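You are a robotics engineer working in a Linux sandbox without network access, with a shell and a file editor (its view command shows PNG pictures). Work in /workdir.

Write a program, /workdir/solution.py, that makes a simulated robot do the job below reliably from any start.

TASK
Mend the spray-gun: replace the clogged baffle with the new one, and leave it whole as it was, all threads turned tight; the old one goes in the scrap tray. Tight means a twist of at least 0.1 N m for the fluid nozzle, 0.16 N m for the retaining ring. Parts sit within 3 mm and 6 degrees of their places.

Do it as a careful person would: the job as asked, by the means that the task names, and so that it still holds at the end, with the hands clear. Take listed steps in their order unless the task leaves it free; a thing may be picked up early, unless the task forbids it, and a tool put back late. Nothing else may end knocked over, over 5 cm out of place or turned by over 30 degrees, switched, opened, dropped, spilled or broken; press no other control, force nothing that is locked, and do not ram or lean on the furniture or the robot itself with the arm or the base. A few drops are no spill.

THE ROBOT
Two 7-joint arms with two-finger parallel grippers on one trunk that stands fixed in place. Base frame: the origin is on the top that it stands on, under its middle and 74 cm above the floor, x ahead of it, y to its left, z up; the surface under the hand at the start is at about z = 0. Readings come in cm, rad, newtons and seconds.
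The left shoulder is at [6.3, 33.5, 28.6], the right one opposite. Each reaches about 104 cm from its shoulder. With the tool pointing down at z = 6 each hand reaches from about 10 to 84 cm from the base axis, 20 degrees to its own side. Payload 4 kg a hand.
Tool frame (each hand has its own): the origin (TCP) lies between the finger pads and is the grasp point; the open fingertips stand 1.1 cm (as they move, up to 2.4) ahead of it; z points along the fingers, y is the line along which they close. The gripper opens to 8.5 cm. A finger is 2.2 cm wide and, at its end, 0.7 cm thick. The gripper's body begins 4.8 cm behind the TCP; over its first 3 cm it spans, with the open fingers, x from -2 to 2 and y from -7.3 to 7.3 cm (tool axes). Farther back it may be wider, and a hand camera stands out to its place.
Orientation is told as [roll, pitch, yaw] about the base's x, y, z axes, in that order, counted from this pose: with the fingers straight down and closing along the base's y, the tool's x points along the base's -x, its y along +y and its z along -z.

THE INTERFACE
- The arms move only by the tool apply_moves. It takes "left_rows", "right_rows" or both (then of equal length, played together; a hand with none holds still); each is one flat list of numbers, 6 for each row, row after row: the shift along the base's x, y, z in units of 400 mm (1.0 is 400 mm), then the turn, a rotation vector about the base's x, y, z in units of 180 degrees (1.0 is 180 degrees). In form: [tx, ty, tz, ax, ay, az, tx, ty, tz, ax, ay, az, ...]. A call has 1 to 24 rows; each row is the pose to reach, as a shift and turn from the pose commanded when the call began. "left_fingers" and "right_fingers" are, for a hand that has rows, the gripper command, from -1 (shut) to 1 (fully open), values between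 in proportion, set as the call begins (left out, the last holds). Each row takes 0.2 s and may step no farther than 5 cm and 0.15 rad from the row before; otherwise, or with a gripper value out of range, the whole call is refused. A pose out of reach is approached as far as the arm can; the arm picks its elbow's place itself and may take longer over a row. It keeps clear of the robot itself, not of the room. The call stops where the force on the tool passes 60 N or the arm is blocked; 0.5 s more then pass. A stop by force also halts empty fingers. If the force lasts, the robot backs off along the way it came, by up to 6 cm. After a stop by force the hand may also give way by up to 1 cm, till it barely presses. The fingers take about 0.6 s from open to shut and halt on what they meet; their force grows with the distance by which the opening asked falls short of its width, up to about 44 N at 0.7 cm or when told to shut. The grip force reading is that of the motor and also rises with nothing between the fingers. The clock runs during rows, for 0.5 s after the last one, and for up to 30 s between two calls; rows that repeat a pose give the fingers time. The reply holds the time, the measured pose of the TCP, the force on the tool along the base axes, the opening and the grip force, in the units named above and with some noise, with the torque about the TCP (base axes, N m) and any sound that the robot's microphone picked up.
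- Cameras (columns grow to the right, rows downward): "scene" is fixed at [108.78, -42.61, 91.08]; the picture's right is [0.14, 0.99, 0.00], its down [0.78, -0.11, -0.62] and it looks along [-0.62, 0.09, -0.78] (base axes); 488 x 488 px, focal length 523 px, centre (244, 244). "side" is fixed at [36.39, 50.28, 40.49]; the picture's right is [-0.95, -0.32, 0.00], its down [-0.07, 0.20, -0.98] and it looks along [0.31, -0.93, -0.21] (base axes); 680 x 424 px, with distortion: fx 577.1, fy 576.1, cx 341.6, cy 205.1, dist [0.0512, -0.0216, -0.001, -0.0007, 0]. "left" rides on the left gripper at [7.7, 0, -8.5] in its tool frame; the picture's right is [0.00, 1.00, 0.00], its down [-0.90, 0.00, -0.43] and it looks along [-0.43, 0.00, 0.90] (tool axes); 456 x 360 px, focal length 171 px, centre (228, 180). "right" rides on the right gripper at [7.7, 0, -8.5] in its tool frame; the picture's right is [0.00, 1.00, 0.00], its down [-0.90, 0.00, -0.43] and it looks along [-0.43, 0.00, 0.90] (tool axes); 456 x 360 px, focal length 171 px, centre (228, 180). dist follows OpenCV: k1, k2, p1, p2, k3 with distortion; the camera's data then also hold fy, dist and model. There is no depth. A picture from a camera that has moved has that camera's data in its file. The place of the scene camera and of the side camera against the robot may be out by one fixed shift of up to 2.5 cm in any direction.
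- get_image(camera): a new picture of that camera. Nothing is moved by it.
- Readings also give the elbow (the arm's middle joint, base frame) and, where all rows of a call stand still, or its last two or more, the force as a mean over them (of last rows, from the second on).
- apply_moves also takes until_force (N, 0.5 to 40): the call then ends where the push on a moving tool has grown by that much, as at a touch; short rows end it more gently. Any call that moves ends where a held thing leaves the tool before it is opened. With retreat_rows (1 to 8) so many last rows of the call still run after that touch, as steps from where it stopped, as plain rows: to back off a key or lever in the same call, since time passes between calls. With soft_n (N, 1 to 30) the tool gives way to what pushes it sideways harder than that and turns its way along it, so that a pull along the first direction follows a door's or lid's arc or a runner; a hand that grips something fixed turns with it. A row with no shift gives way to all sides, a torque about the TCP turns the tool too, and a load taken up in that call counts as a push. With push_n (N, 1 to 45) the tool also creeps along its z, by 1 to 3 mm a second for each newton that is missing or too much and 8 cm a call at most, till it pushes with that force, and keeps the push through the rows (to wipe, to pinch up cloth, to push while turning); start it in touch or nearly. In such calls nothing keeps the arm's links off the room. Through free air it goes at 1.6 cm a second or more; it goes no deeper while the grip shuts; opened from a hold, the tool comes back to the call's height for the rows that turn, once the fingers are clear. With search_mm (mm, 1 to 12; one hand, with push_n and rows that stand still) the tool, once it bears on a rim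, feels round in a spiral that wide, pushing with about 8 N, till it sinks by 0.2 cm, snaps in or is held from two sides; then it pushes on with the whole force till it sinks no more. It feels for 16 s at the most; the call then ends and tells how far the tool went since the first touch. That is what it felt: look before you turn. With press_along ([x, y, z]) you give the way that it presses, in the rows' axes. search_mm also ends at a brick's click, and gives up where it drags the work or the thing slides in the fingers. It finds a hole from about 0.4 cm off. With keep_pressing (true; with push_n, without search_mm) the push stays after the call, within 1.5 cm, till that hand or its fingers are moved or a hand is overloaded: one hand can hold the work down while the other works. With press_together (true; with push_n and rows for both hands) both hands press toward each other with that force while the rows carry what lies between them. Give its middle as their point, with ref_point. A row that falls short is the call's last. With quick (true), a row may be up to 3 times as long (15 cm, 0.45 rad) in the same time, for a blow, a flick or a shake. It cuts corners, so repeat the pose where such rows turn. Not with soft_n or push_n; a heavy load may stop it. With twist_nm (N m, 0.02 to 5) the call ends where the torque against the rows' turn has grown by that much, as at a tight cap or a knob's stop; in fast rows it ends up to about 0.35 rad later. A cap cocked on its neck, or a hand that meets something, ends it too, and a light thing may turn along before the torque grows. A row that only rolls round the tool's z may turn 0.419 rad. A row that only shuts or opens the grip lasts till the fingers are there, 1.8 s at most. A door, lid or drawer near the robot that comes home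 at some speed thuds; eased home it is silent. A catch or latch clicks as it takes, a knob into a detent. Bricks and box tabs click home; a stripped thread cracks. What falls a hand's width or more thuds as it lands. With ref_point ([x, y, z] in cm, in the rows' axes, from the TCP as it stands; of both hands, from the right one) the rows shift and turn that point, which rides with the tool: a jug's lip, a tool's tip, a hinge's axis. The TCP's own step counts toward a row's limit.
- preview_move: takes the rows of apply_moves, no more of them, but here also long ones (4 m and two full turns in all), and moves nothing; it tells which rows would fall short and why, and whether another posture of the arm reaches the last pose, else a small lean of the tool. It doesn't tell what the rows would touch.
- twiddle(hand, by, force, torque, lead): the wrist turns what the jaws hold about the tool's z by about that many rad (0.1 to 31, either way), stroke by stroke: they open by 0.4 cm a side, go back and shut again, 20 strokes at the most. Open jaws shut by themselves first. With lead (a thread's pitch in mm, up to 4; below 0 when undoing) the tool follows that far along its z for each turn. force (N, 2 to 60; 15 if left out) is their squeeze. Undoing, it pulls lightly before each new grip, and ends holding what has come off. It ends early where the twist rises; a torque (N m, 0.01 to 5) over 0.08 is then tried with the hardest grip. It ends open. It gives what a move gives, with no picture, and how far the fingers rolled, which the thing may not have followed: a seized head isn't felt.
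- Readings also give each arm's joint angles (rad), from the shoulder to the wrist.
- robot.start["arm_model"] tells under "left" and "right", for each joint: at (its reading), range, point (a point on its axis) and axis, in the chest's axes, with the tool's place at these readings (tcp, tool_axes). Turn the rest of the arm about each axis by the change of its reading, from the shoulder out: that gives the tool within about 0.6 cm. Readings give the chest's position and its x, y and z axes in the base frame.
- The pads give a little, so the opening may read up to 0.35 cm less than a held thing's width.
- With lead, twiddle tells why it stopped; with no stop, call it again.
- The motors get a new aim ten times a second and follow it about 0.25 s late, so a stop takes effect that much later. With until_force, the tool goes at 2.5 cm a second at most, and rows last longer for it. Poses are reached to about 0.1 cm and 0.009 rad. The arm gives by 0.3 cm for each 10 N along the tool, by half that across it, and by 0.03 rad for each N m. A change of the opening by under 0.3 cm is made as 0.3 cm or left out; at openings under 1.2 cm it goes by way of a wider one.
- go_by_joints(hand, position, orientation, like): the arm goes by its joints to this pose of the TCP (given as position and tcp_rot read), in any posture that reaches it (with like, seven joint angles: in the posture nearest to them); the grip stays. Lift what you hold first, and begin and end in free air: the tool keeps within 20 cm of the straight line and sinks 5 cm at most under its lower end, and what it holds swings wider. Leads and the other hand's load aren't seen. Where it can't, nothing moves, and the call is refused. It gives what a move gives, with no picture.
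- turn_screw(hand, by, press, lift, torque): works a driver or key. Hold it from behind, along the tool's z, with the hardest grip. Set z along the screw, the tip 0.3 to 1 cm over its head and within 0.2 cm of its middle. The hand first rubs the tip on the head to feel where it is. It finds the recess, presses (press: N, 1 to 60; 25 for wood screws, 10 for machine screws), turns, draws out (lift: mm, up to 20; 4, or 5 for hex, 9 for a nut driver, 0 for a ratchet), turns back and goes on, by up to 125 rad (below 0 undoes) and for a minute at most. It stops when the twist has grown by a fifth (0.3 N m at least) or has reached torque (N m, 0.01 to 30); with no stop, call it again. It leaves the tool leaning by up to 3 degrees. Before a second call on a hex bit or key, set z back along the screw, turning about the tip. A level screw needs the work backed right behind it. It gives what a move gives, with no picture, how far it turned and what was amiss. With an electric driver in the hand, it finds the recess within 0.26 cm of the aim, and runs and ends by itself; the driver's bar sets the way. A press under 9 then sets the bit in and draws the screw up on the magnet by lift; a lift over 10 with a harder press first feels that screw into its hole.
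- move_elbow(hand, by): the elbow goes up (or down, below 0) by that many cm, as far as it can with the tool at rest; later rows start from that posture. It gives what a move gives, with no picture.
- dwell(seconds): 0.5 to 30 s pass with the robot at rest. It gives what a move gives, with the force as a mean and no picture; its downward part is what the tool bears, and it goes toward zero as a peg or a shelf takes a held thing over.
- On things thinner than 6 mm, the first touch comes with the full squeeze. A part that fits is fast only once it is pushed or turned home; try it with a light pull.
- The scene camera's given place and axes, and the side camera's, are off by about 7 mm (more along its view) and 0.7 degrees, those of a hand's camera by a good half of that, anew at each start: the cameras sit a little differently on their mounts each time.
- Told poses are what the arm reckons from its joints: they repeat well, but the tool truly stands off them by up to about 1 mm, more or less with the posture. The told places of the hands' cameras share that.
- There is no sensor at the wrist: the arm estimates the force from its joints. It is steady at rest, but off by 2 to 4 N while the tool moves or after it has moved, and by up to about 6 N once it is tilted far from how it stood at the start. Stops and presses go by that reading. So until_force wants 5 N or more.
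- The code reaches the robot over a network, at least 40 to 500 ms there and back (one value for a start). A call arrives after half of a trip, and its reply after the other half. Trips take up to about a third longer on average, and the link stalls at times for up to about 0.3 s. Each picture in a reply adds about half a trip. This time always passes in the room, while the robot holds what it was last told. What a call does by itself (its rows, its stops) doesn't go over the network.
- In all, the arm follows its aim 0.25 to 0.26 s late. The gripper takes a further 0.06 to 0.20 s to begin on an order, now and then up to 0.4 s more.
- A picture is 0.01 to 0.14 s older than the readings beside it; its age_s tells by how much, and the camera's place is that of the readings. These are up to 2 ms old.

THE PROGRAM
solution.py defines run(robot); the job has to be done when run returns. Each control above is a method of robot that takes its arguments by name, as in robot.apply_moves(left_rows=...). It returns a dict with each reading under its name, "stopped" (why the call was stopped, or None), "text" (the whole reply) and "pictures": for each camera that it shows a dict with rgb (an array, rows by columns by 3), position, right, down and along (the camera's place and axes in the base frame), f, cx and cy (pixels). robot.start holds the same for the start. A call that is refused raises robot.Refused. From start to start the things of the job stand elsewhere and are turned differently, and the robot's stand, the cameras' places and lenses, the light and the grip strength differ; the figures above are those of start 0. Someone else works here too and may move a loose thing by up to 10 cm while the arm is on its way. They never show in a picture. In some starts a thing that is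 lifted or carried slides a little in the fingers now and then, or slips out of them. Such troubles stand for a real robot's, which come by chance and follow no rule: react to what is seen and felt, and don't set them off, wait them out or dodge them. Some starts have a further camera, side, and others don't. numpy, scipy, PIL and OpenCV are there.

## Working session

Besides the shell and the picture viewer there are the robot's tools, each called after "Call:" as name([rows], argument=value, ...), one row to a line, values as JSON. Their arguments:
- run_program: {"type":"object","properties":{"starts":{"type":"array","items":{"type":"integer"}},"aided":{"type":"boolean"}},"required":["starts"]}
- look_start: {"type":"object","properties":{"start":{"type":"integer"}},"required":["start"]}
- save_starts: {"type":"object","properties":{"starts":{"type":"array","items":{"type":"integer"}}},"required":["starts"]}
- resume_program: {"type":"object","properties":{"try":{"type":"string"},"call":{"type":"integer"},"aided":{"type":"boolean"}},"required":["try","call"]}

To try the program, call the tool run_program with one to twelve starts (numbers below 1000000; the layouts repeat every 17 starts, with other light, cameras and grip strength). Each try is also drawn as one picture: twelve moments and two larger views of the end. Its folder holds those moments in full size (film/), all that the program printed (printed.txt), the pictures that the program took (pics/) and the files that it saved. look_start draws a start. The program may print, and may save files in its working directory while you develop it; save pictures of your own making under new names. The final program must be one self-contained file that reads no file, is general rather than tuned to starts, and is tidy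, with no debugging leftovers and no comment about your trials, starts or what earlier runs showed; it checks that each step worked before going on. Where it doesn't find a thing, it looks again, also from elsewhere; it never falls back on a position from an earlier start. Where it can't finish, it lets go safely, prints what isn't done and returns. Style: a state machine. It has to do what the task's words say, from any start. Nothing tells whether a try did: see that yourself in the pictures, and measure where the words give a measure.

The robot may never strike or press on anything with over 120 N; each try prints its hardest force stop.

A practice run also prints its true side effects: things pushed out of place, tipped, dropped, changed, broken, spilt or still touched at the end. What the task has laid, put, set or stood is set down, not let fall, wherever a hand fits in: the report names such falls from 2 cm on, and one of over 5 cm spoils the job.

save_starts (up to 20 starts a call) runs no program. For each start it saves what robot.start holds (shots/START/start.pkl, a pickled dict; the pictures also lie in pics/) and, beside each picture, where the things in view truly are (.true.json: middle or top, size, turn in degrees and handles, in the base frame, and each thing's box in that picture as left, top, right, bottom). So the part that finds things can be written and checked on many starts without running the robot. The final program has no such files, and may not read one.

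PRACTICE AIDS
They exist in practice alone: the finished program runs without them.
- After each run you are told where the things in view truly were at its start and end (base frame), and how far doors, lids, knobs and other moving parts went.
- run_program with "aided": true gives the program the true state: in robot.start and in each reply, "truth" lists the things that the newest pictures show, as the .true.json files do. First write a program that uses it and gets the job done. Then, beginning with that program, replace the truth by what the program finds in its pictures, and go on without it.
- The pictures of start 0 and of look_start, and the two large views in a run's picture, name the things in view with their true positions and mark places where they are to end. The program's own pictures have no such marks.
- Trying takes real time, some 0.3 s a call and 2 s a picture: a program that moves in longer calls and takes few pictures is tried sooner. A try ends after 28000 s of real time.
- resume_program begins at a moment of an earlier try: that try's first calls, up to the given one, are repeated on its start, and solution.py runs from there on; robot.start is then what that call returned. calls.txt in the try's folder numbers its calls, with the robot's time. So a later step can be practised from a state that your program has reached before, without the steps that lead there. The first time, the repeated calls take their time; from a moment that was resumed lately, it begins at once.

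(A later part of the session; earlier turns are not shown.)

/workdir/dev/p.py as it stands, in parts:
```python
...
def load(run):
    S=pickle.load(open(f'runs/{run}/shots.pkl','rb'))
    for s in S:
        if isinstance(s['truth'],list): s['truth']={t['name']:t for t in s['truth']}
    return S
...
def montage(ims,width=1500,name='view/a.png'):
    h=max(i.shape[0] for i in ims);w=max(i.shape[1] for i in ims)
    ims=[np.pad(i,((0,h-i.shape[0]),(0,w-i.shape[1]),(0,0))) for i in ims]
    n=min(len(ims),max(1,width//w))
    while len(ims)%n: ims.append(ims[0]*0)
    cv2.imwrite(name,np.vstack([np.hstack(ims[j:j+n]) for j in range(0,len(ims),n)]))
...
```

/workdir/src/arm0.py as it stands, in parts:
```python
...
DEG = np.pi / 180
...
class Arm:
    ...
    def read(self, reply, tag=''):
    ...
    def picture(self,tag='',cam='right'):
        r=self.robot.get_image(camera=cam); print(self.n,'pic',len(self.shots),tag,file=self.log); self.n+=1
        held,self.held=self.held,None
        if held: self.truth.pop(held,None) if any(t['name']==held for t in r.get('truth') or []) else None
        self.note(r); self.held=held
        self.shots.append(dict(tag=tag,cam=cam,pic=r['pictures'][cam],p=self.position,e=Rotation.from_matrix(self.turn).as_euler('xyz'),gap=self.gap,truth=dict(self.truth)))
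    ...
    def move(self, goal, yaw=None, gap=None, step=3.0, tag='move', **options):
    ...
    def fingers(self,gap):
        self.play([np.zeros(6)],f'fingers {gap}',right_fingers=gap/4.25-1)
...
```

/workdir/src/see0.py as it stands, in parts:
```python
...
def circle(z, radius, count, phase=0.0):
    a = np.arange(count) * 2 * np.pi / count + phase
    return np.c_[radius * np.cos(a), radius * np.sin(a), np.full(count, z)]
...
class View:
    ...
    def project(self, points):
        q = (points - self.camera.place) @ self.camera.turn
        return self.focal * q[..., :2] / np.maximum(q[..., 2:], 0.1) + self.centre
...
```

View /workdir/view/a.png

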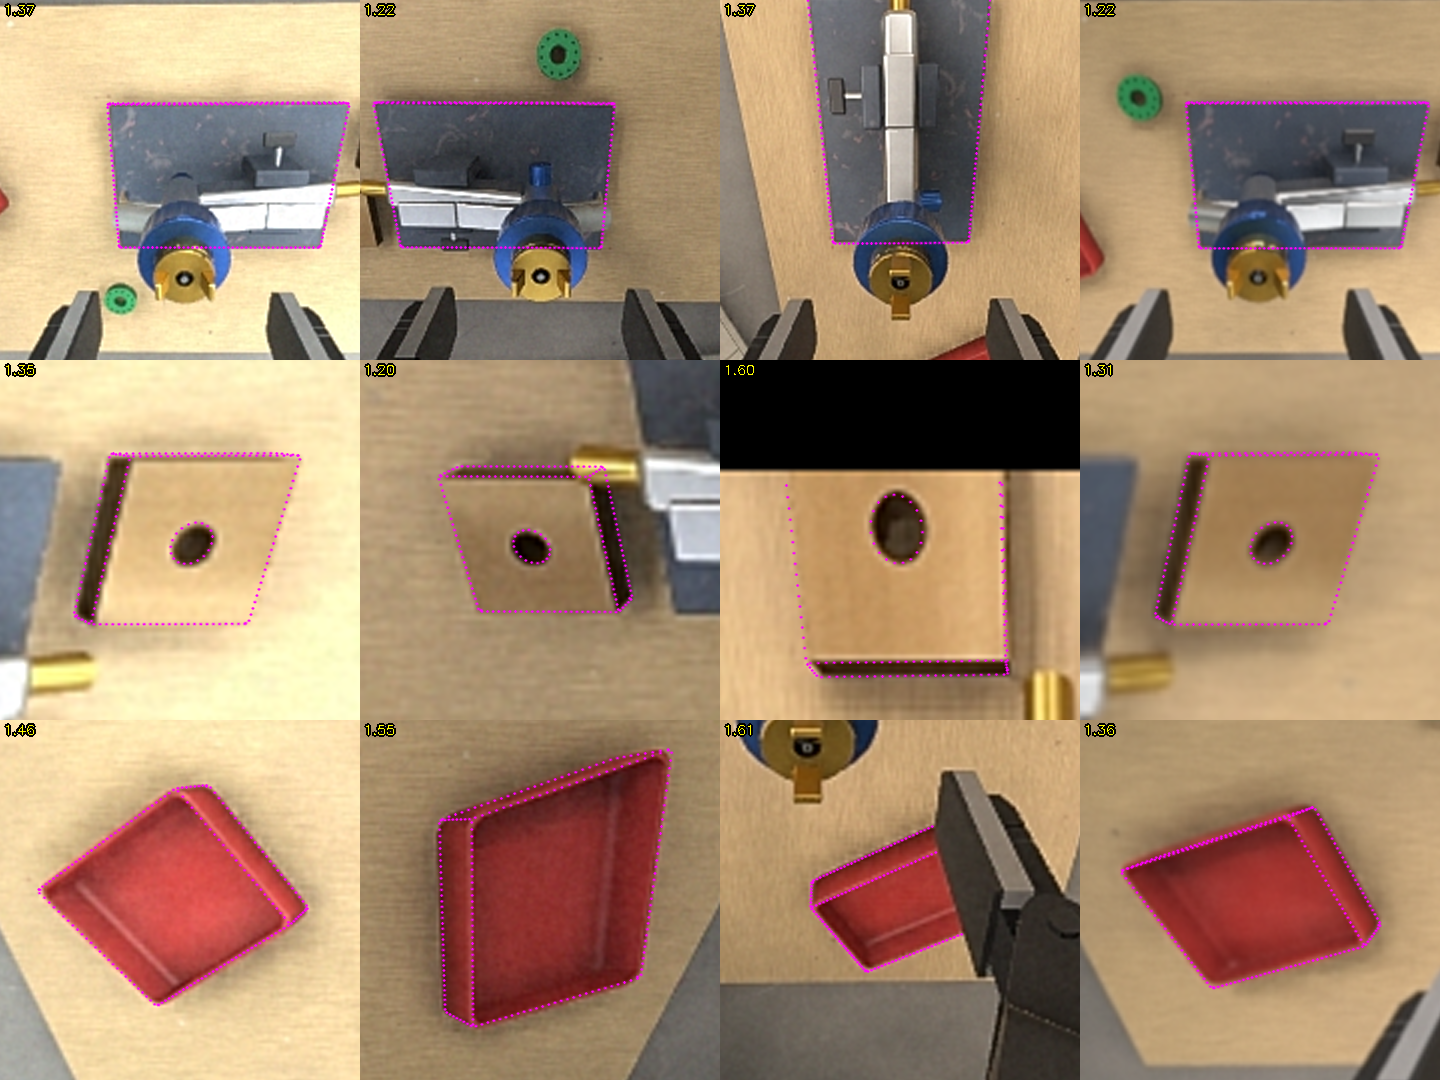

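```bash
cd /workdir && cat > dev/e8.py <<'E'
def run(robot):
    a=Arm(robot)
    g=np.array([*a.truth['retaining ring']['centre'][:2],0])
    a.move([50,-17,22],90*DEG,gap=4.8)
    L=np.array(robot.start['left_position'])
    n=16
    robot.apply_moves(left_rows=[x for i in range(1,n+1) for x in (*((np.array([50,10,24])-L)*min(1,i/10)/40),-80/180*i/n,0,0)])
    a.picture('hand','left'); a.move([50,-17,22],180*DEG); a.picture('hand','left')
    a.move([50,-17,22],180*DEG,gap=8.5); a.picture('hand','left')
    a.picture('side','side')
    pickle.dump(a.shots,open('shots.pkl','wb')); a.log.close()
E
python - <<'E'
s=open('/workdir/dev/e8.py').read()
s=s.replace("    a.move([50,-17,22],90*DEG,gap=4.8)\n","").replace("    a.picture('hand','left'); a.move([50,-17,22],180*DEG);","    a.move([50,-17,22],90*DEG,gap=4.8)\n    a.picture('hand','left'); a.move([50,-17,22],180*DEG);")
open('/workdir/dev/e8.py','w').write(s)
E
cat src/arm0.py dev/e8.py > solution.py
```

```text
(no output)
```

Call:
run_program(starts=[8], aided=true)

```text
start 8: the program ran to its end; ended at 13 s after 8 calls; force stops 0; side effects: none; picture: runs/009_start8/film.png
truly, at the start (base frame, cm): new baffle middle [61.5, -31.4, 1.7], turned 113.0 degrees; air cap middle [54.1, -37.1, 16.8], turned 135.0 degrees; retaining ring middle [54.1, -37.1, 14.7], turned 135.0 degrees; gun scrap top [74.4, -50.3, 1.6], turned -115.0 degrees; leaflet middle [38.5, -65.9, 13.3], turned 143.0 degrees
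truly, at the end (base frame, cm): new baffle middle [61.5, -31.4, 1.7], turned 113.0 degrees; air cap middle [54.1, -37.1, 16.8], turned 135.0 degrees; retaining ring middle [54.1, -37.1, 14.7], turned 135.0 degrees; gun scrap top [74.4, -50.3, 1.6], turned -115.0 degrees; clamped spray gun middle [51.2, -34.2, 7.7], turned 135.0 degrees; spray gun work board middle [55.5, -33.6, 1.3], turned 135.0 degrees
```

```bash
cd /workdir && cat > dev/p7.py <<'E'
from p import *
S=load('009_start8'); ims=[]
for s in S:
    v=View(s['pic']); k=3 if s['cam']=='left' else 2
    c=v.project(np.array(s['p'])+[0,0,9]); o=c-360/k
    im=cv2.warpAffine(v.rgb[:,:,::-1].copy(),np.array([[k,0,-o[0]*k],[0,k,-o[1]*k]]),(720,720),flags=cv2.INTER_CUBIC)
    im=(255*(im/255)**.6).astype(np.uint8)
    for x in range(-12,13,2):
        for z in range(-2,26,2):
            q=(v.project(np.array(s['p'])+[x,0,z])-o)*k; cv2.circle(im,(int(q[0]),int(q[1])),2,(0,0,255) if x%10==0 or z%10==0 else (0,255,255),-1)
    ims.append(im)
montage(ims)
E
python dev/p7.py
```

```text
(no output)
```

View /workdir/view/a.png

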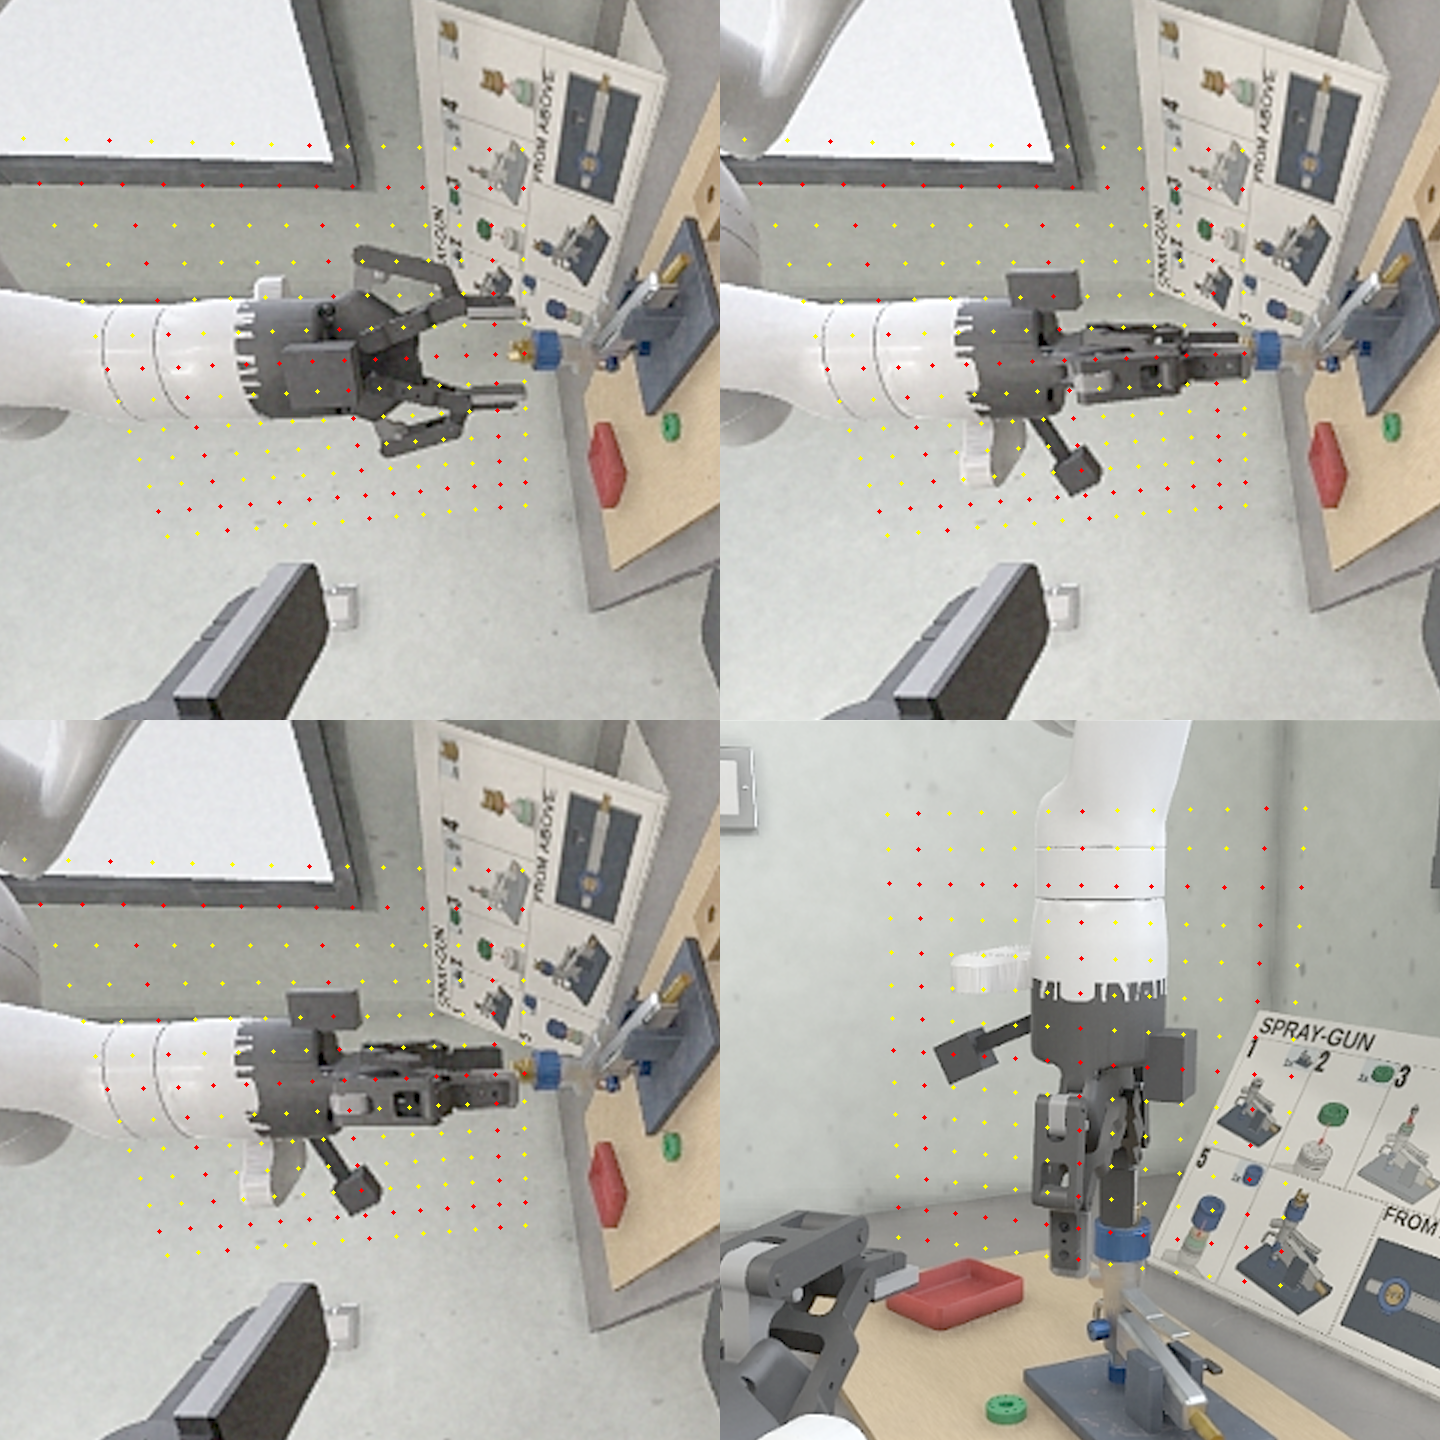

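```bash
cd /workdir && cat > src/a_head.py <<'E'
"""Mend the spray-gun: take its head apart, swap the baffle and build it up again.

One arm does the work and is guided by its hand camera. Lengths are in cm,
angles in rad, forces in N and torques in N m.
"""
from collections import Counter
from dataclasses import dataclass
from enum import Enum, auto
from itertools import product

import cv2
import numpy as np
from scipy.optimize import least_squares
from scipy.spatial import ConvexHull
from scipy.spatial.transform import Rotation

DEG = np.pi / 180
TURN = 2 * np.pi
AHEAD, ACROSS, UP = np.eye(3)


class Stuck(Exception):
    """The job cannot go on."""


class Slipped(Exception):
    """The held part has left the fingers."""


# ------------------------------------------------------------------ geometry

def spin(vector):
    return Rotation.from_rotvec(vector).as_matrix()


def wrap(angle, period=TURN):
    return (angle + period / 2) % period - period / 2


def unit(vectors):
    return vectors / (np.linalg.norm(vectors, axis=-1, keepdims=True) + 1e-12)


def apart(a, b):
    """The level distance between two poses."""
    return np.linalg.norm(a.place[:2] - b.place[:2])


class Pose:
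    """A frame: its origin and its axes as columns."""

    def __init__(self, place, axes=np.eye(3)):
        self.place, self.axes = np.array(place, float), np.array(axes, float)

    def __matmul__(self, other):
        return Pose(self.carry(other.place), self.axes @ other.axes)

    def carry(self, points):
        return np.asarray(points) @ self.axes.T + self.place

    def inverse(self):
        return Pose(-self.axes.T @ self.place, self.axes.T)

    def shifted(self, shift):
        return Pose(self.place + shift, self.axes)

    def at_height(self, z):
        return Pose([*self.place[:2], z], self.axes)

    @property
    def z(self):
        return self.place[2]

    @property
    def yaw(self):
        return np.arctan2(-self.axes[0, 1], self.axes[1, 1])

    @property
    def tilt(self):
        return np.arccos(np.clip(self.axes[2, 2], -1, 1))


def upright(place, yaw=0.0):
    return Pose(place, spin(UP * yaw))


def circle(z, radius, count, phase=0.0):
    angles = np.arange(count) * TURN / count + phase
    return np.c_[radius * np.cos(angles), radius * np.sin(angles), np.full(count, z)]


def rectangle(z, back, front, half):
    return np.array([[back, -half, z], [front, -half, z], [front, half, z], [back, half, z]], float)


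def slab(back, front, half, height):
    return rectangle(0, back, front, half), rectangle(height, back, front, half)


class Shape:
    """A solid with its origin in the middle of its foot.

    outer and inner are the profiles of a turned body and of its bore, and rims
    the circles that show as edges, all as (z, radius). A prism is a convex
    piece, given by its lower and its upper polygon.
    """

    def __init__(self, outer=(), inner=(), rims=(), prisms=(), grain=0.12):
        self.outer, self.inner = np.reshape(outer, (-1, 2)), np.reshape(inner, (-1, 2))
        self.faces = [ConvexHull(np.vstack(prism)).equations for prism in prisms]
        self.grain = grain
        creases = []
        for z, radius in rims:
            points = circle(z, radius, max(12, int(TURN * radius / grain)))
            creases.append(np.c_[points, unit(np.cross(UP, points))])
        for low, high in prisms:
            for i in range(len(low)):
                creases += [self.line(low[i - 1], low[i]), self.line(high[i - 1], high[i]),
                            self.line(low[i], high[i])]
        self.creases = np.vstack(creases)
        self.points = self.creases[:, :3]
        self.middle = UP * self.points[:, 2].max() / 2

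    def line(self, a, b):
        count = max(1, int(np.linalg.norm(b - a) / self.grain))
        shares = (np.arange(count)[:, None] + 0.5) / count
        return np.c_[a + (b - a) * shares, np.tile(unit(b - a), (count, 1))]

    def contains(self, points):
        radius, z = np.hypot(points[..., 0], points[..., 1]), points[..., 2]
        inside = np.zeros(z.shape, bool)
        if len(self.outer):
            inside |= radius < np.interp(z, *self.outer.T, left=0, right=0) - 0.02
        for faces in self.faces:
            inside |= (points @ faces[:, :3].T + faces[:, 3] < -0.02).all(-1)
        if len(self.inner):
            inside &= radius > np.interp(z, *self.inner.T, left=-1, right=-1) + 0.02
        return inside

    def edges(self, eye):
        """The creases and outlines in sight from eye, as rows of point and tangent."""
        edges = [self.creases]
        for (z0, r0), (z1, r1) in zip(self.outer, self.outer[1:]):
            grazing = (r0 + (r1 - r0) * (eye[2] - z0) / (z1 - z0)) / (np.hypot(*eye[:2]) + 1e-9)
            if z1 - z0 > self.grain and abs(grazing) < 1:
                for side in (-1, 1):
                    angle = np.arctan2(eye[1], eye[0]) + side * np.arccos(grazing)
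                    edges.append(self.line(circle(z0, r0, 1, angle)[0], circle(z1, r1, 1, angle)[0]))
        edges = np.vstack(edges)
        steps = np.arange(1, 40)[:, None] * self.grain
        rays = edges[:, None, :3] + unit(eye - edges[:, None, :3]) * steps
        return edges[~self.contains(rays).any(1)]


# ------------------------------------------------------ the things of the job

def horns(z):
    return [(rectangle(z, side * 0.69, side * 1.23, 0.39), rectangle(z + 1, side * 0.96, side * 1.2, 0.39))
            for side in (-1, 1)]


RING = Shape(outer=[(0, 2.16), (2.6, 2.16)],
             inner=[(0, 1.98), (2.2, 1.98), (2.201, 1.38), (2.6, 1.38)],
             rims=[(0, 2.16), (0, 1.98), (2.6, 2.15), (2.6, 1.375)], grain=0.15)
CAP = Shape(outer=[(0, 1.58), (0.42, 1.58), (0.421, 1.33), (2.23, 1.33)],
            inner=[(0, 1.1), (1.8, 1.1), (1.801, 0.385), (2.23, 0.385)],
            rims=[(0, 1.58), (0, 1.1), (0.42, 1.58), (0.42, 1.33), (2.23, 1.32), (2.23, 0.385)],
            prisms=horns(2.23))
NOZZLE = Shape(outer=[(0, 0.5), (2.9, 0.5), (2.901, 0.63), (3.9, 0.13), (4.17, 0.13)],
               rims=[(0, 0.5), (2.9, 0.63), (4.17, 0.13)],
               prisms=[(circle(1.95, 0.985, 6, 30 * DEG), circle(2.9, 0.985, 6, 30 * DEG))], grain=0.08)
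BAFFLE = Shape(outer=[(0, 1.58), (1, 1.585)], inner=[(0, 0.61), (1, 0.59)],
               rims=[(0, 1.58), (0, 0.61), (1, 1.585), (1, 0.59)])
HEAD = Shape(outer=[(0, 2.16), (2.6, 2.16), (2.601, 1.35), (3.96, 1.35), (4.06, 1.3)],
             inner=[(3.6, 0.39), (4.06, 0.39)],
             rims=[(0, 2.16), (2.6, 2.15), (2.6, 1.385), (4.06, 1.3), (4.06, 0.39)],
             prisms=horns(4.06), grain=0.15)
SEAT = Shape(rims=[(0, 1.74), (0, 0.6)])
PLATE = Shape(prisms=[slab(-5.5, 12.5, 6, 1.2)], grain=0.5)
REST = Shape(inner=[(0, 0.62), (1.3, 0.62)], rims=[(1.3, 0.62)], prisms=[slab(-2.5, 2.5, 2.5, 1.3)], grain=0.2)
TRAY = Shape(prisms=[slab(-5.3, 5.3, 4.1, 2.5)], grain=0.3)

# Heights over the top that the robot stands on.
BOARD_Z, TRAY_FLOOR_Z, PLATE_Z, REST_Z = 1.2, 1.6, 2.4, 2.6
HEAD_Z, SEAT_Z, GUN_TOP_Z = 13.4, 14.2, 18.5

# Tints: weights on the logarithms of red, green and blue.
BLUE, GREEN, RED, BRASS, DARK = np.array(
    [[-1, 0, 1], [-1.3, 1.6, -0.3], [1.3, -1.6, 0.3], [0.2, 0.8, -1], [-0.5, -0.5, 0]], np.float32)


E
cat > src/b_see.py <<'E'
# -------------------------------------------------------------------- seeing

class View:
    """A picture with its camera, and the hand that is in its foreground."""

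    def __init__(self, picture, hand=None, gap=0.0):
        self.told = told_camera(picture)
        self.camera = self.told
        self.hand, self.gap = hand, gap
        self.focal = picture["f"]
        self.centre = np.array([picture["cx"], picture["cy"]]) - 0.5
        rgb = np.asarray(picture["rgb"], np.float32) + 10
        self.colour = np.log(cv2.GaussianBlur(rgb, (0, 0), 0.8))
        self.open = np.zeros(rgb.shape[:2], np.uint8)
        self.open[2:int(0.82 * len(rgb)) if hand else -2, 2:-2] = 1
        # Edge strength with the doubled angle of its direction, so that it does
        # not matter which side of an edge is the lighter one.
        fine = cv2.resize(cv2.GaussianBlur(np.sqrt(rgb), (0, 0), 0.6), None, fx=2, fy=2,
                          interpolation=cv2.INTER_CUBIC)
        dy, dx = np.gradient(fine, 0.5, axis=(0, 1))
        energy = (dx * dx + dy * dy).sum(2) + 1e-6
        weight = np.log1p(energy / 0.09) / (2 * energy)
        self.fields = {0: np.dstack([(dy * dy - dx * dx).sum(2) * weight, -2 * (dx * dy).sum(2) * weight])}

    def project(self, points):
        local = (points - self.camera.place) @ self.camera.axes
        return self.focal * local[..., :2] / np.maximum(local[..., 2:], 0.1) + self.centre

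    @staticmethod
    def sample(image, pixels):
        grid = np.clip(pixels, -9, 9999).astype(np.float32).reshape(-1, *pixels.shape[-2:])
        return cv2.remap(image, grid, None, cv2.INTER_LINEAR).reshape(pixels.shape[:-1] + image.shape[2:])

    def cover(self, shape, pose):
        """Leave out from now on what lies behind this thing."""
        outline = cv2.convexHull(self.project(pose.carry(shape.points)).round().astype(np.int32))
        cv2.fillConvexPoly(self.open, outline, 0)
        cv2.polylines(self.open, [outline], True, 0, 3)

    def shows(self, points):
        """Which points are in the picture and not behind the fingers."""
        shown = self.sample(self.open, self.project(points)) > 0
        if self.hand:
            eye, points = (self.hand.inverse().carry(p) for p in (self.camera.place, points))
            for x in np.linspace(-1.9, 1.9, 11):
                share = (x - eye[0]) / np.maximum(points[..., 0] - eye[0], 1e-3)
                crossing = eye + (points - eye) * share[..., None]
                aside = np.abs(crossing[..., 1]) - self.gap / 2
                above = crossing[..., 2] + finger_length(self.gap)
                shown &= ~((share < 1) & (above > (0 if abs(x) < 1.2 else 4.5))
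                           & (aside > 0.05) & (aside < np.interp(above, [3, 4, 6], [0.8, 2, 5])))
        return shown

    def edges(self, shape, pose, floor=-np.inf):
        edges = shape.edges(pose.inverse().carry(self.camera.place))
        points = pose.carry(edges[:, :3])
        return edges[self.shows(points) & (points[:, 2] > floor)]

    def match(self, points, tangents, blur=0):
        """How strongly the picture has an edge along each tangent."""
        if blur not in self.fields:
            self.fields[blur] = cv2.GaussianBlur(self.fields[0], (0, 0), 2 * blur)
        pixels = self.project(points)
        x, y = np.moveaxis(unit(self.project(points + 0.01 * tangents) - pixels), -1, 0)
        field = self.sample(self.fields[blur], 2 * pixels + 0.5)
        return field[..., 0] * (x * x - y * y) + field[..., 1] * 2 * x * y

    def contrast(self, shape, pose, tint):
        """By how much the thing has more of a tint than what is round it."""
        patch = np.zeros_like(self.open)
        outline = cv2.convexHull(self.project(pose.carry(shape.points)).round().astype(np.int32))
        cv2.fillConvexPoly(patch, outline, 1)
        around = cv2.dilate(patch, np.ones((15, 15))) - cv2.dilate(patch, np.ones((5, 5)))
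        inside, outside = (self.colour[mask * self.open > 0] @ tint for mask in (patch, around))
        if not (len(inside) and len(outside)):
            return 0.0
        return np.percentile(inside, 70) - np.median(outside)


def told_camera(picture):
    return Pose(picture["position"], np.c_[picture["right"], picture["down"], picture["along"]])


def finger_length(gap):
    """How far the fingertips stand ahead of the TCP."""
    return np.interp(gap, [0, 4, 6, 8.5], [2.4, 2.2, 1.85, 1.1])


def leeway(shift, turn=(0, 0, 0), axes=np.eye(3)):
    """The ways in which a pose may be off: shifts along and turns (in degrees) about axes."""
    sizes = np.r_[shift, np.multiply(turn, DEG)]
    return (sizes[:, None] * np.kron(np.eye(2), axes.T))[sizes > 0]


def fit(shape, guess, views, ways, floor=-np.inf, blurs=(2, 2, 1, 1, 0.5, 0, 0, 0, 0, 0, 0)):
    """The pose near guess at which the shape's edges lie best on those of the views, and its score."""
    random = np.random.default_rng(0)
    mean, spread = np.zeros(len(ways)), np.eye(len(ways))
    weights = np.log(21 / np.arange(1, 21))
    pose, score = guess, 0.0
    for index, blur in enumerate(blurs):
        if index % 3 == 0:
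            outlines = [view.edges(shape, pose, floor) for view in views]
            if sum(map(len, outlines)) < 0.2 * len(shape.creases):
                return guess, 0.0
        draws = np.vstack([mean, random.multivariate_normal(mean, spread, 160 if index else 480)])
        moves = draws @ ways
        axes = spin(moves[:, 3:]) @ guess.axes
        places = guess.carry(shape.middle) + moves[:, :3] - axes @ shape.middle
        rows = axes.transpose(0, 2, 1)
        scores = np.hstack([view.match(edges[:, :3] @ rows + places[:, None], edges[:, 3:] @ rows, blur)
                            for view, edges in zip(views, outlines) if len(edges)]).mean(1)
        best = np.argsort(0.006 * (draws ** 2).sum(1) - scores)[:len(weights)]
        pose, score = Pose(places[best[0]], axes[best[0]]), scores[best[0]]
        step = np.average(draws[best], 0, weights) - mean
        spread = 0.8 * np.cov(draws[best].T, aweights=weights) + 0.2 * spread + 0.3 * np.outer(step, step)
        mean = mean + step
    return pose, score


def best_fit(shape, guesses, views, ways, floor=-np.inf):
    return max((fit(shape, guess, views, ways, floor) for guess in guesses),
               key=lambda found: found[1], default=(None, 0.0))


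def spots(views, tint, z, radius, around, reach, count=4):
    """The places at height z where a disc stands out most by its tint, the clearest first."""
    grain = radius / 5
    steps = np.arange(-reach, reach, grain)
    x, y = np.meshgrid(around[0] + steps, around[1] + steps)
    grid = np.dstack([x, y, np.full_like(x, z)])
    distance = np.hypot(*np.mgrid[-9:10, -9:10])
    kernels = [area / area.sum() for area in (distance <= 5, (distance > 6.5) & (distance <= 9))]
    total, seen = np.zeros_like(x), np.zeros_like(x)
    for view in views:
        shown = view.shows(grid).astype(float)
        shade = view.sample(view.colour @ tint, view.project(grid)) * shown
        shares = [cv2.filter2D(shown, -1, kernel) for kernel in kernels]
        inside, outside = (cv2.filter2D(shade, -1, kernel) / np.maximum(share, 0.1)
                           for kernel, share in zip(kernels, shares))
        valid = np.minimum(*shares) > 0.6
        total += np.clip(inside - outside, -1, 1) * valid
        seen += valid
    total /= seen + 1
    places = []
    while len(places) < count and total.max() > 0.04:
        places.append(grid.reshape(-1, 3)[total.argmax()])
        total[np.linalg.norm(grid - places[-1], axis=2) < 1.5 * radius] = 0
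    return places


def heads(view, around, reach):
    """What may be the gun's head, a brass cap in a blue ring, as (score, pose)."""
    found = []
    for place in spots([view], BLUE, HEAD_Z + 1.8, 2.2, around, reach, count=6):
        guesses = [upright(place, yaw).at_height(HEAD_Z) for yaw in (0, 60 * DEG, 120 * DEG)]
        pose, score = best_fit(HEAD, guesses, [view], leeway((0.8, 0.8, 0), (0, 0, 25)))
        ring, cap = (view.sample(view.colour @ BLUE, view.project(pose.carry(circle(z, radius, 24))))
                     for z, radius in ((2.6, 1.85), (4.06, 0.8)))
        found.append((score * np.clip(np.median(ring) - np.median(cap), 0, 0.8) / 0.8, pose))
    return found


E
cat > dev/q1.py <<'E'
import pickle,json,time
exec(open('src/a_head.py').read()+open('src/b_see.py').read())
np.set_printoptions(suppress=True,precision=2,linewidth=200)
for n in range(17):
    s=pickle.load(open(f'shots/{n}/start.pkl','rb'))
    import glob
    T=[t for f in glob.glob(f'shots/{n}/pics/*.true.json') for t in (lambda j:j if isinstance(j,list) else j['things'])(json.load(open(f))) if t['name'] in('retaining ring','air cap')]
    g=np.array(T[0]['centre'][:2]); out=[];t0=time.time()
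    for cam in ('right','scene','left'):
        v=View(s['pictures'][cam])
        f=sorted(heads(v,(55,0),75),key=lambda x:-x[0])[:2]
        out.append(cam+' '+' '.join(f'{sc:.2f}@{np.linalg.norm(p.place[:2]-g):4.1f}' for sc,p in f))
    print(n,' | '.join(out),round(time.time()-t0,1))
E
python dev/q1.py
```

```text
0 right 1.34@ 0.8 0.01@14.8 | scene 1.66@ 2.5 1.66@ 2.5 | left 1.44@ 0.3 0.00@32.1 5.1
1 right 0.25@13.1 0.04@ 0.5 | scene 1.53@ 1.7 1.53@ 1.7 | left 1.33@ 0.5 0.00@31.5 5.0
2 right 1.10@ 0.2 0.01@13.9 | scene 1.44@ 1.3 1.43@ 1.3 | left 1.38@ 0.9 0.00@32.3 4.9
3 right 1.31@ 0.5 0.18@106.2 | scene 1.18@ 1.8 0.15@12.4 | left 1.05@ 0.3 0.00@26.6 4.9
4 right 0.20@13.4 0.04@ 0.6 | scene 1.19@ 1.0 0.00@37.0 | left 1.25@ 0.5 0.04@117.2 5.1
5 right 1.33@ 0.8 0.00@ 8.1 | scene 1.31@ 2.2 1.30@ 2.2 | left 1.30@ 0.5 0.29@ 8.3 5.2
6 right 0.38@ 0.6 0.35@ 0.6 | scene 1.21@ 3.1 0.12@ 6.8 | left 1.47@ 0.3 0.23@ 8.9 5.1
7 right 1.13@ 0.4 0.06@11.6 | scene 1.36@ 1.7 0.02@11.0 | left 1.15@ 1.0 0.27@ 8.8 5.0
8 right 1.25@ 0.4 0.01@17.6 | scene 1.20@ 2.8 0.00@27.7 | left 1.52@ 0.4 0.01@17.9 5.0
9 right 1.50@ 0.2 0.04@12.5 | scene 1.59@ 3.5 1.59@ 3.5 | left 1.13@ 0.4 0.00@31.0 5.2
10 right 1.56@ 0.3 0.18@15.7 | scene 1.61@ 2.7 1.61@ 2.7 | left 1.65@ 0.7 0.13@116.9 5.1
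11 right 0.96@ 0.5 0.35@95.8 | scene 1.80@ 2.4 0.01@ 8.6 | left 1.29@ 0.6 0.01@15.3 5.0
12 right 0.75@ 0.4 0.00@ 9.5 | scene 1.20@ 2.9 0.01@12.1 | left 1.11@ 0.6 0.00@26.9 5.2
13 right 0.02@ 0.4 0.02@14.0 | scene 1.59@ 1.6 0.47@16.7 | left 1.48@ 0.6 0.00@29.3 5.1
14 right 1.52@ 0.1 0.00@15.0 | scene 1.33@ 1.6 1.31@ 1.6 | left 1.08@ 0.5 0.00@32.9 5.2
15 right 0.73@ 0.1 0.00@12.9 | scene 1.42@ 2.6 1.42@ 2.6 | left 1.63@ 1.1 0.00@11.3 5.0
16 right 1.26@ 0.4 0.11@12.7 | scene 1.34@ 4.6 0.21@17.5 | left 1.07@ 0.3 0.00@27.7 4.9
```

```bash
cd /workdir && python - <<'E'
import json,glob,numpy as np
u=np.array([-.7071,.7071]);y=np.array([-.7071,-.7071])
for n in range(17):
    T={t['name']:t for f in glob.glob(f'shots/{n}/pics/*.true.json') for t in (lambda j:j if isinstance(j,list) else j['things'])(json.load(open(f)))}
    g=np.array(T['air cap']['centre'][:2]); L=T.get('leaflet'); f=lambda p:np.round([(np.array(p[:2])-g)@u,(np.array(p[:2])-g)@y],1)
    a=np.radians(L['yaw']);c=[f(np.array(L['centre'][:2])+i*21*np.array([np.cos(a),np.sin(a)])+j*9.65*np.array([-np.sin(a),np.cos(a)])) for i in(-1,1) for j in(-1,1)]
    c=sorted(c,key=lambda p:p[1])[:2]
    print(n,'leaflet',c[0],c[1],'baffle',f(T['new baffle']['centre']),'tray',f(T['gun scrap']['top']),[k for k in T if k not in('leaflet','air cap','new baffle','gun scrap','retaining ring','scrap tray','clamped spray gun','spray gun work board')])
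E
grep -h -B1 -A3 "\[down\]" runs/008_start8/log.txt | cut -c1-260 | head -40; grep -h -A22 "roll -20" runs/008_start8/log.txt | cut -c1-130 | grep -v "^ " | head -40
```

```text
42 pic 12 hover retaining ring
43 [down] t=77.2 p=[56.99, -22.98, 3.4] yaw=225.0 F=[-1.7, 0.0, 5.6] Mz=0.0 gap=4.32 gf=49.6 q7=0.021
      H retaining ring [ 0.01  0.02 -0.8 ] tilt 0 yaw -124 101.0 z [1.3, 3.9]
44 pic 13 down retaining ring
45 [fingers 6] t=79.0 p=[56.97, -22.98, 3.4] yaw=225.1 F=[0.4, 1.1, 0.5] Mz=0.02 gap=5.99 gf=0.0 q7=0.023
--
62 pic 21 hover air cap
63 [down] t=95.2 p=[48.52, -17.31, 4.23] yaw=225.1 F=[-1.8, -0.8, 1.5] Mz=-0.13 gap=2.68 gf=49.8 q7=-0.211 stopped in row 7 (right hand): the force on the tool changed by as much as was asked; the commanded pose now l
      H air cap [ 0.   -0.02 -1.33] tilt 0 yaw -90 135.0 z [1.2, 4.5]
64 pic 22 down air cap
65 [fingers 4.4] t=96.5 p=[48.52, -17.31, 4.23] yaw=225.1 F=[-1.7, -0.7, 1.4] Mz=-0.14 gap=4.36 gf=0.1 q7=-0.211
--
103 pic 30 hover fluid nozzle
104 [down] t=173.7 p=[39.62, -27.53, 5.82] yaw=225.1 F=[-0.8, 0.2, 1.2] Mz=-0.11 gap=1.64 gf=49.9 q7=-0.25 stopped in row 10 (right hand): the force on the tool changed by as much as was asked; the commanded pose now 
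      H fluid nozzle [ 0.14 -0.02 -2.52] tilt 0 yaw -90 135.0 z [1.2, 5.4]
105 pic 31 down fluid nozzle
106 [fingers 3.0] t=175.1 p=[39.62, -27.53, 5.82] yaw=225.0 F=[-0.5, -0.1, 0.7] Mz=-0.1 gap=3.04 gf=0.1 q7=-0.25
--
122 pic 39 hover clogged baffle
123 [down] t=192.7 p=[74.47, -50.3, 4.1] yaw=225.0 F=[-0.7, -0.6, 1.8] Mz=-0.14 gap=3.2 gf=49.8 q7=0.819 stopped in row 7 (right hand): the force on the tool changed by as much as was asked; the commanded pose now l
      H clogged baffle [-0.01  0.02 -2.  ] tilt 0 yaw -90 135.0 z [1.6, 2.6]
124 pic 40 down clogged baffle
125 [fingers 4.4] t=193.9 p=[74.47, -50.3, 4.09] yaw=225.0 F=[-0.5, -0.5, 1.1] Mz=-0.11 gap=4.36 gf=0.1 q7=0.819
--
142 pic 48 hover new baffle
143 [down] t=210.4 p=[54.15, -37.11, 16.75] yaw=224.7 F=[-1.4, 0.7, 2.2] Mz=-0.03 gap=3.08 gf=50.1 q7=0.332 stopped in row 7 (right hand): the force on the tool changed by as much as was asked; the commanded pose now l
      H new baffle [-0.04  0.04 -2.05] tilt 1 yaw -105 120.0 z [14.2, 15.2]
144 pic 49 down new baffle
145 [fingers 4.6] t=211.8 p=[54.15, -37.11, 16.74] yaw=224.7 F=[-1.2, 0.5, 1.6] Mz=-0.05 gap=4.61 gf=0.1 q7=0.332
--
162 pic 57 hover fluid nozzle
163 [down] t=229.0 p=[54.16, -37.16, 18.21] yaw=285.0 F=[-2.4, -0.7, 0.2] Mz=0.05 gap=1.64 gf=49.5 q7=1.237 stopped in row 11 (right hand): the force on the tool changed by as much as was asked; the commanded pose now 
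      H fluid nozzle [-0.08 -0.05 -2.41] tilt 0 yaw -90 -165.0 z [13.7, 17.9]
164 pic 58 down fluid nozzle
165 [roll -240] t=233.0 p=[54.14, -37.06, 18.12] yaw=45.2 F=[-3.0, 1.0, 0.1] Mz=-0.08 gap=1.64 gf=49.6 q7=-1.471
--
217 pic 66 hover air cap
218 [down] t=320.6 p=[54.18, -37.13, 18.35] yaw=224.9 F=[-2.1, -0.2, 2.6] Mz=-0.06 gap=2.68 gf=50.0 q7=1.257 stopped in row 14 (right hand): the force on the tool changed by as much as was asked; the commanded pose now 
      H air cap [-0.04 -0.01 -1.45] tilt 0 yaw -90 135.0 z [15.2, 18.5]
219 pic 67 down air cap
182 [roll -20] t=283.2 p=[54.07, -37.11, 17.77] yaw=55.4 F=[-1.5, 1.1, 0.9] Mz=-0.11 gap=1.64 gf=49.8 q7=-1.314
183 [roll -3] t=284.0 p=[54.07, -37.11, 17.77] yaw=52.2 F=[-0.8, -1.1, -0.6] Mz=0.0 gap=1.64 gf=50.0 q7=-1.365
184 [roll -3] t=284.8 p=[54.07, -37.11, 17.76] yaw=49.5 F=[0.1, -1.4, -2.7] Mz=0.05 gap=1.64 gf=49.7 q7=-1.408
185 [roll -3] t=285.6 p=[54.07, -37.11, 17.76] yaw=46.2 F=[-2.5, -0.4, -1.9] Mz=-0.06 gap=1.64 gf=50.1 q7=-1.452
186 [roll -3] t=286.4 p=[54.07, -37.11, 17.76] yaw=43.3 F=[-1.0, 0.7, -1.6] Mz=-0.11 gap=1.64 gf=49.6 q7=-1.499
187 [roll -3] t=287.2 p=[54.07, -37.1, 17.76] yaw=40.3 F=[-2.3, -0.9, -3.1] Mz=0.0 gap=1.64 gf=49.2 q7=-1.548
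188 [roll -3] t=288.0 p=[54.06, -37.1, 17.76] yaw=37.4 F=[-1.1, 1.1, -0.8] Mz=-0.02 gap=1.64 gf=49.8 q7=-1.593
189 [roll -3] t=288.8 p=[54.06, -37.1, 17.76] yaw=34.6 F=[-1.0, 0.9, -1.5] Mz=0.01 gap=1.64 gf=50.0 q7=-1.639
190 [roll -3] t=289.6 p=[54.07, -37.1, 17.76] yaw=31.7 F=[-1.7, 0.5, -2.2] Mz=0.11 gap=1.67 gf=49.2 q7=-1.686
191 [roll -3] t=290.4 p=[54.07, -37.09, 17.76] yaw=28.7 F=[-1.0, -1.3, -1.6] Mz=0.09 gap=1.67 gf=49.9 q7=-1.735
192 [roll -3] t=291.2 p=[54.07, -37.09, 17.77] yaw=26.0 F=[-1.3, -0.5, -2.2] Mz=0.17 gap=1.67 gf=49.8 q7=-1.78
193 [roll -3] t=292.0 p=[54.07, -37.09, 17.77] yaw=22.8 F=[-1.1, -0.1, -1.8] Mz=0.21 gap=1.67 gf=49.8 q7=-1.831
--
253 [roll -20] t=383.4 p=[54.12, -37.07, 15.99] yaw=90.9 F=[-1.6, -0.4, 0.2] Mz=0.17 gap=4.39 gf=49.0 q7=-0.991
254 [roll -3] t=384.2 p=[54.12, -37.07, 15.99] yaw=87.7 F=[-2.4, -0.8, 0.2] Mz=0.16 gap=4.39 gf=49.7 q7=-1.04
255 [roll -3] t=385.0 p=[54.12, -37.07, 15.99] yaw=84.6 F=[-1.6, -0.3, 0.9] Mz=0.11 gap=4.39 gf=49.6 q7=-1.086
256 [roll -3] t=386.6 p=[54.12, -37.06, 15.99] yaw=81.7 F=[-1.3, 0.8, 1.5] Mz=0.15 gap=4.39 gf=48.7 q7=-1.129
257 [roll -3] t=388.1 p=[54.12, -37.06, 16.0] yaw=78.8 F=[-1.5, -0.7, 0.7] Mz=0.13 gap=4.39 gf=49.2 q7=-1.175
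258 [roll -3] t=388.9 p=[54.13, -37.12, 16.01] yaw=75.4 F=[-4.0, 0.9, 2.7] Mz=0.03 gap=4.36 gf=48.3 q7=-1.225
259 [roll -3] t=389.7 p=[54.13, -37.1, 16.02] yaw=73.2 F=[-5.1, 0.9, 0.9] Mz=0.43 gap=4.32 gf=48.1 q7=-1.258
260 [roll -3] t=390.5 p=[54.14, -37.07, 16.03] yaw=70.7 F=[-1.6, 0.0, 0.9] Mz=0.77 gap=4.32 gf=47.5 q7=-1.297
261 [fingers 5.6] t=392.3 p=[54.18, -37.1, 16.01] yaw=69.2 F=[-1.7, 0.7, 0.1] Mz=-0.19 gap=5.63 gf=0.0 q7=-1.316
262 pic 77 tight retaining ring
263 [move] t=393.6 p=[54.11, -37.12, 23.1] yaw=69.1 F=[-1.7, 0.1, 0.9] Mz=-0.15 gap=8.51 gf=0.1 q7=-1.382
264 pic 78 endTraceback (most recent call last):
  File "<stdin>", line 6, in <module>
TypeError: 'NoneType' object is not subscriptable
```

```bash
cd /workdir && python - <<'E'
import json,glob,numpy as np
u=np.array([-.7071,.7071]);y=np.array([-.7071,-.7071])
for n in range(17):
    T={t['name']:t for f in glob.glob(f'shots/{n}/pics/*.true.json') for t in (lambda j:j if isinstance(j,list) else j['things'])(json.load(open(f)))}
    g=np.array(T['air cap']['centre'][:2]); L=T.get('leaflet'); f=lambda p:np.round([(np.array(p[:2])-g)@u,(np.array(p[:2])-g)@y],1)
    c=[None]*2
    if L:
      a=np.radians(L['yaw']);c=[f(np.array(L['centre'][:2])+i*21*np.array([np.cos(a),np.sin(a)])+j*9.65*np.array([-np.sin(a),np.cos(a)])) for i in(-1,1) for j in(-1,1)]
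      c=sorted(c,key=lambda p:p[1])[:2]
    print(n,'leaflet',c[0],c[1],'baffle',f(T['new baffle']['centre']),'tray',f(T['gun scrap']['top']))
E
grep -h "stopped in row" runs/008_start8/calls.txt | head -2 | cut -c1-400; head -5 runs/008_start8/calls.txt | cut -c1-200
```

```text
0 leaflet None None baffle [ -6.  -12.1] tray [-21.7  -1.2]
1 leaflet [25.4 14.2] [-16.6  14.9] baffle [-13.2 -11.3] tray [-16.3   2.6]
2 leaflet [-26.7  16.1] [15.1 19.8] baffle [ -6.2 -10.7] tray [-24.    4.5]
3 leaflet [-17.6  16.9] [24.3 17.7] baffle [-13.  -13.2] tray [-24.3  -1.6]
4 leaflet [19.6 14.7] [-22.3  16.9] baffle [-13.2  -1.4] tray [-24.   -4.3]
5 leaflet [-26.   17.4] [15.5 24. ] baffle [-17.7  -9.3] tray [-15.1   1.6]
6 leaflet [21.8 14.4] [-20.  18.] baffle [-12.9  -2.4] tray [-24.7  -4.9]
7 leaflet [-29.3  16.3] [12.6 19.9] baffle [-13.6 -12.9] tray [-16.8  -0.1]
8 leaflet [-28.8  18.9] [12.8 24.8] baffle [-1.2 -9.3] tray [-23.7  -5. ]
9 leaflet [-25.4  16.5] [16.4 20.9] baffle [-13.2   5.6] tray [-24.    4.5]
10 leaflet [-29.3  14.6] [11.  26.1] baffle [-9.8 -1.8] tray [-23.1  -6.6]
11 leaflet [-22.4  16.1] [19.  23.4] baffle [-17.7 -10.4] tray [-24.    4.5]
12 leaflet [16.5 17.9] [-25.1  23.8] baffle [ -9.6 -13.6] tray [-14.9   3.7]
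13 leaflet [-22.7  14.5] [19.1 18.9] baffle [-9.1  6.3] tray [-20.9  -5.4]
14 leaflet [21.9 16.1] [-20.   19.1] baffle [-22.1  -7.1] tray [-16.8   3.1]
15 leaflet [23.1 17.5] [-18.9  19.7] baffle [ -3.9 -11.4] tray [-20.2  -5.2]
16 leaflet None None baffle [-12.3 -14.3] tray [-22.6  -0.2]
1 2.5 s apply_moves
2 5.2 s apply_moves
3 5.2 s get_image
4 6.7 s apply_moves
5 6.8 s get_image
```

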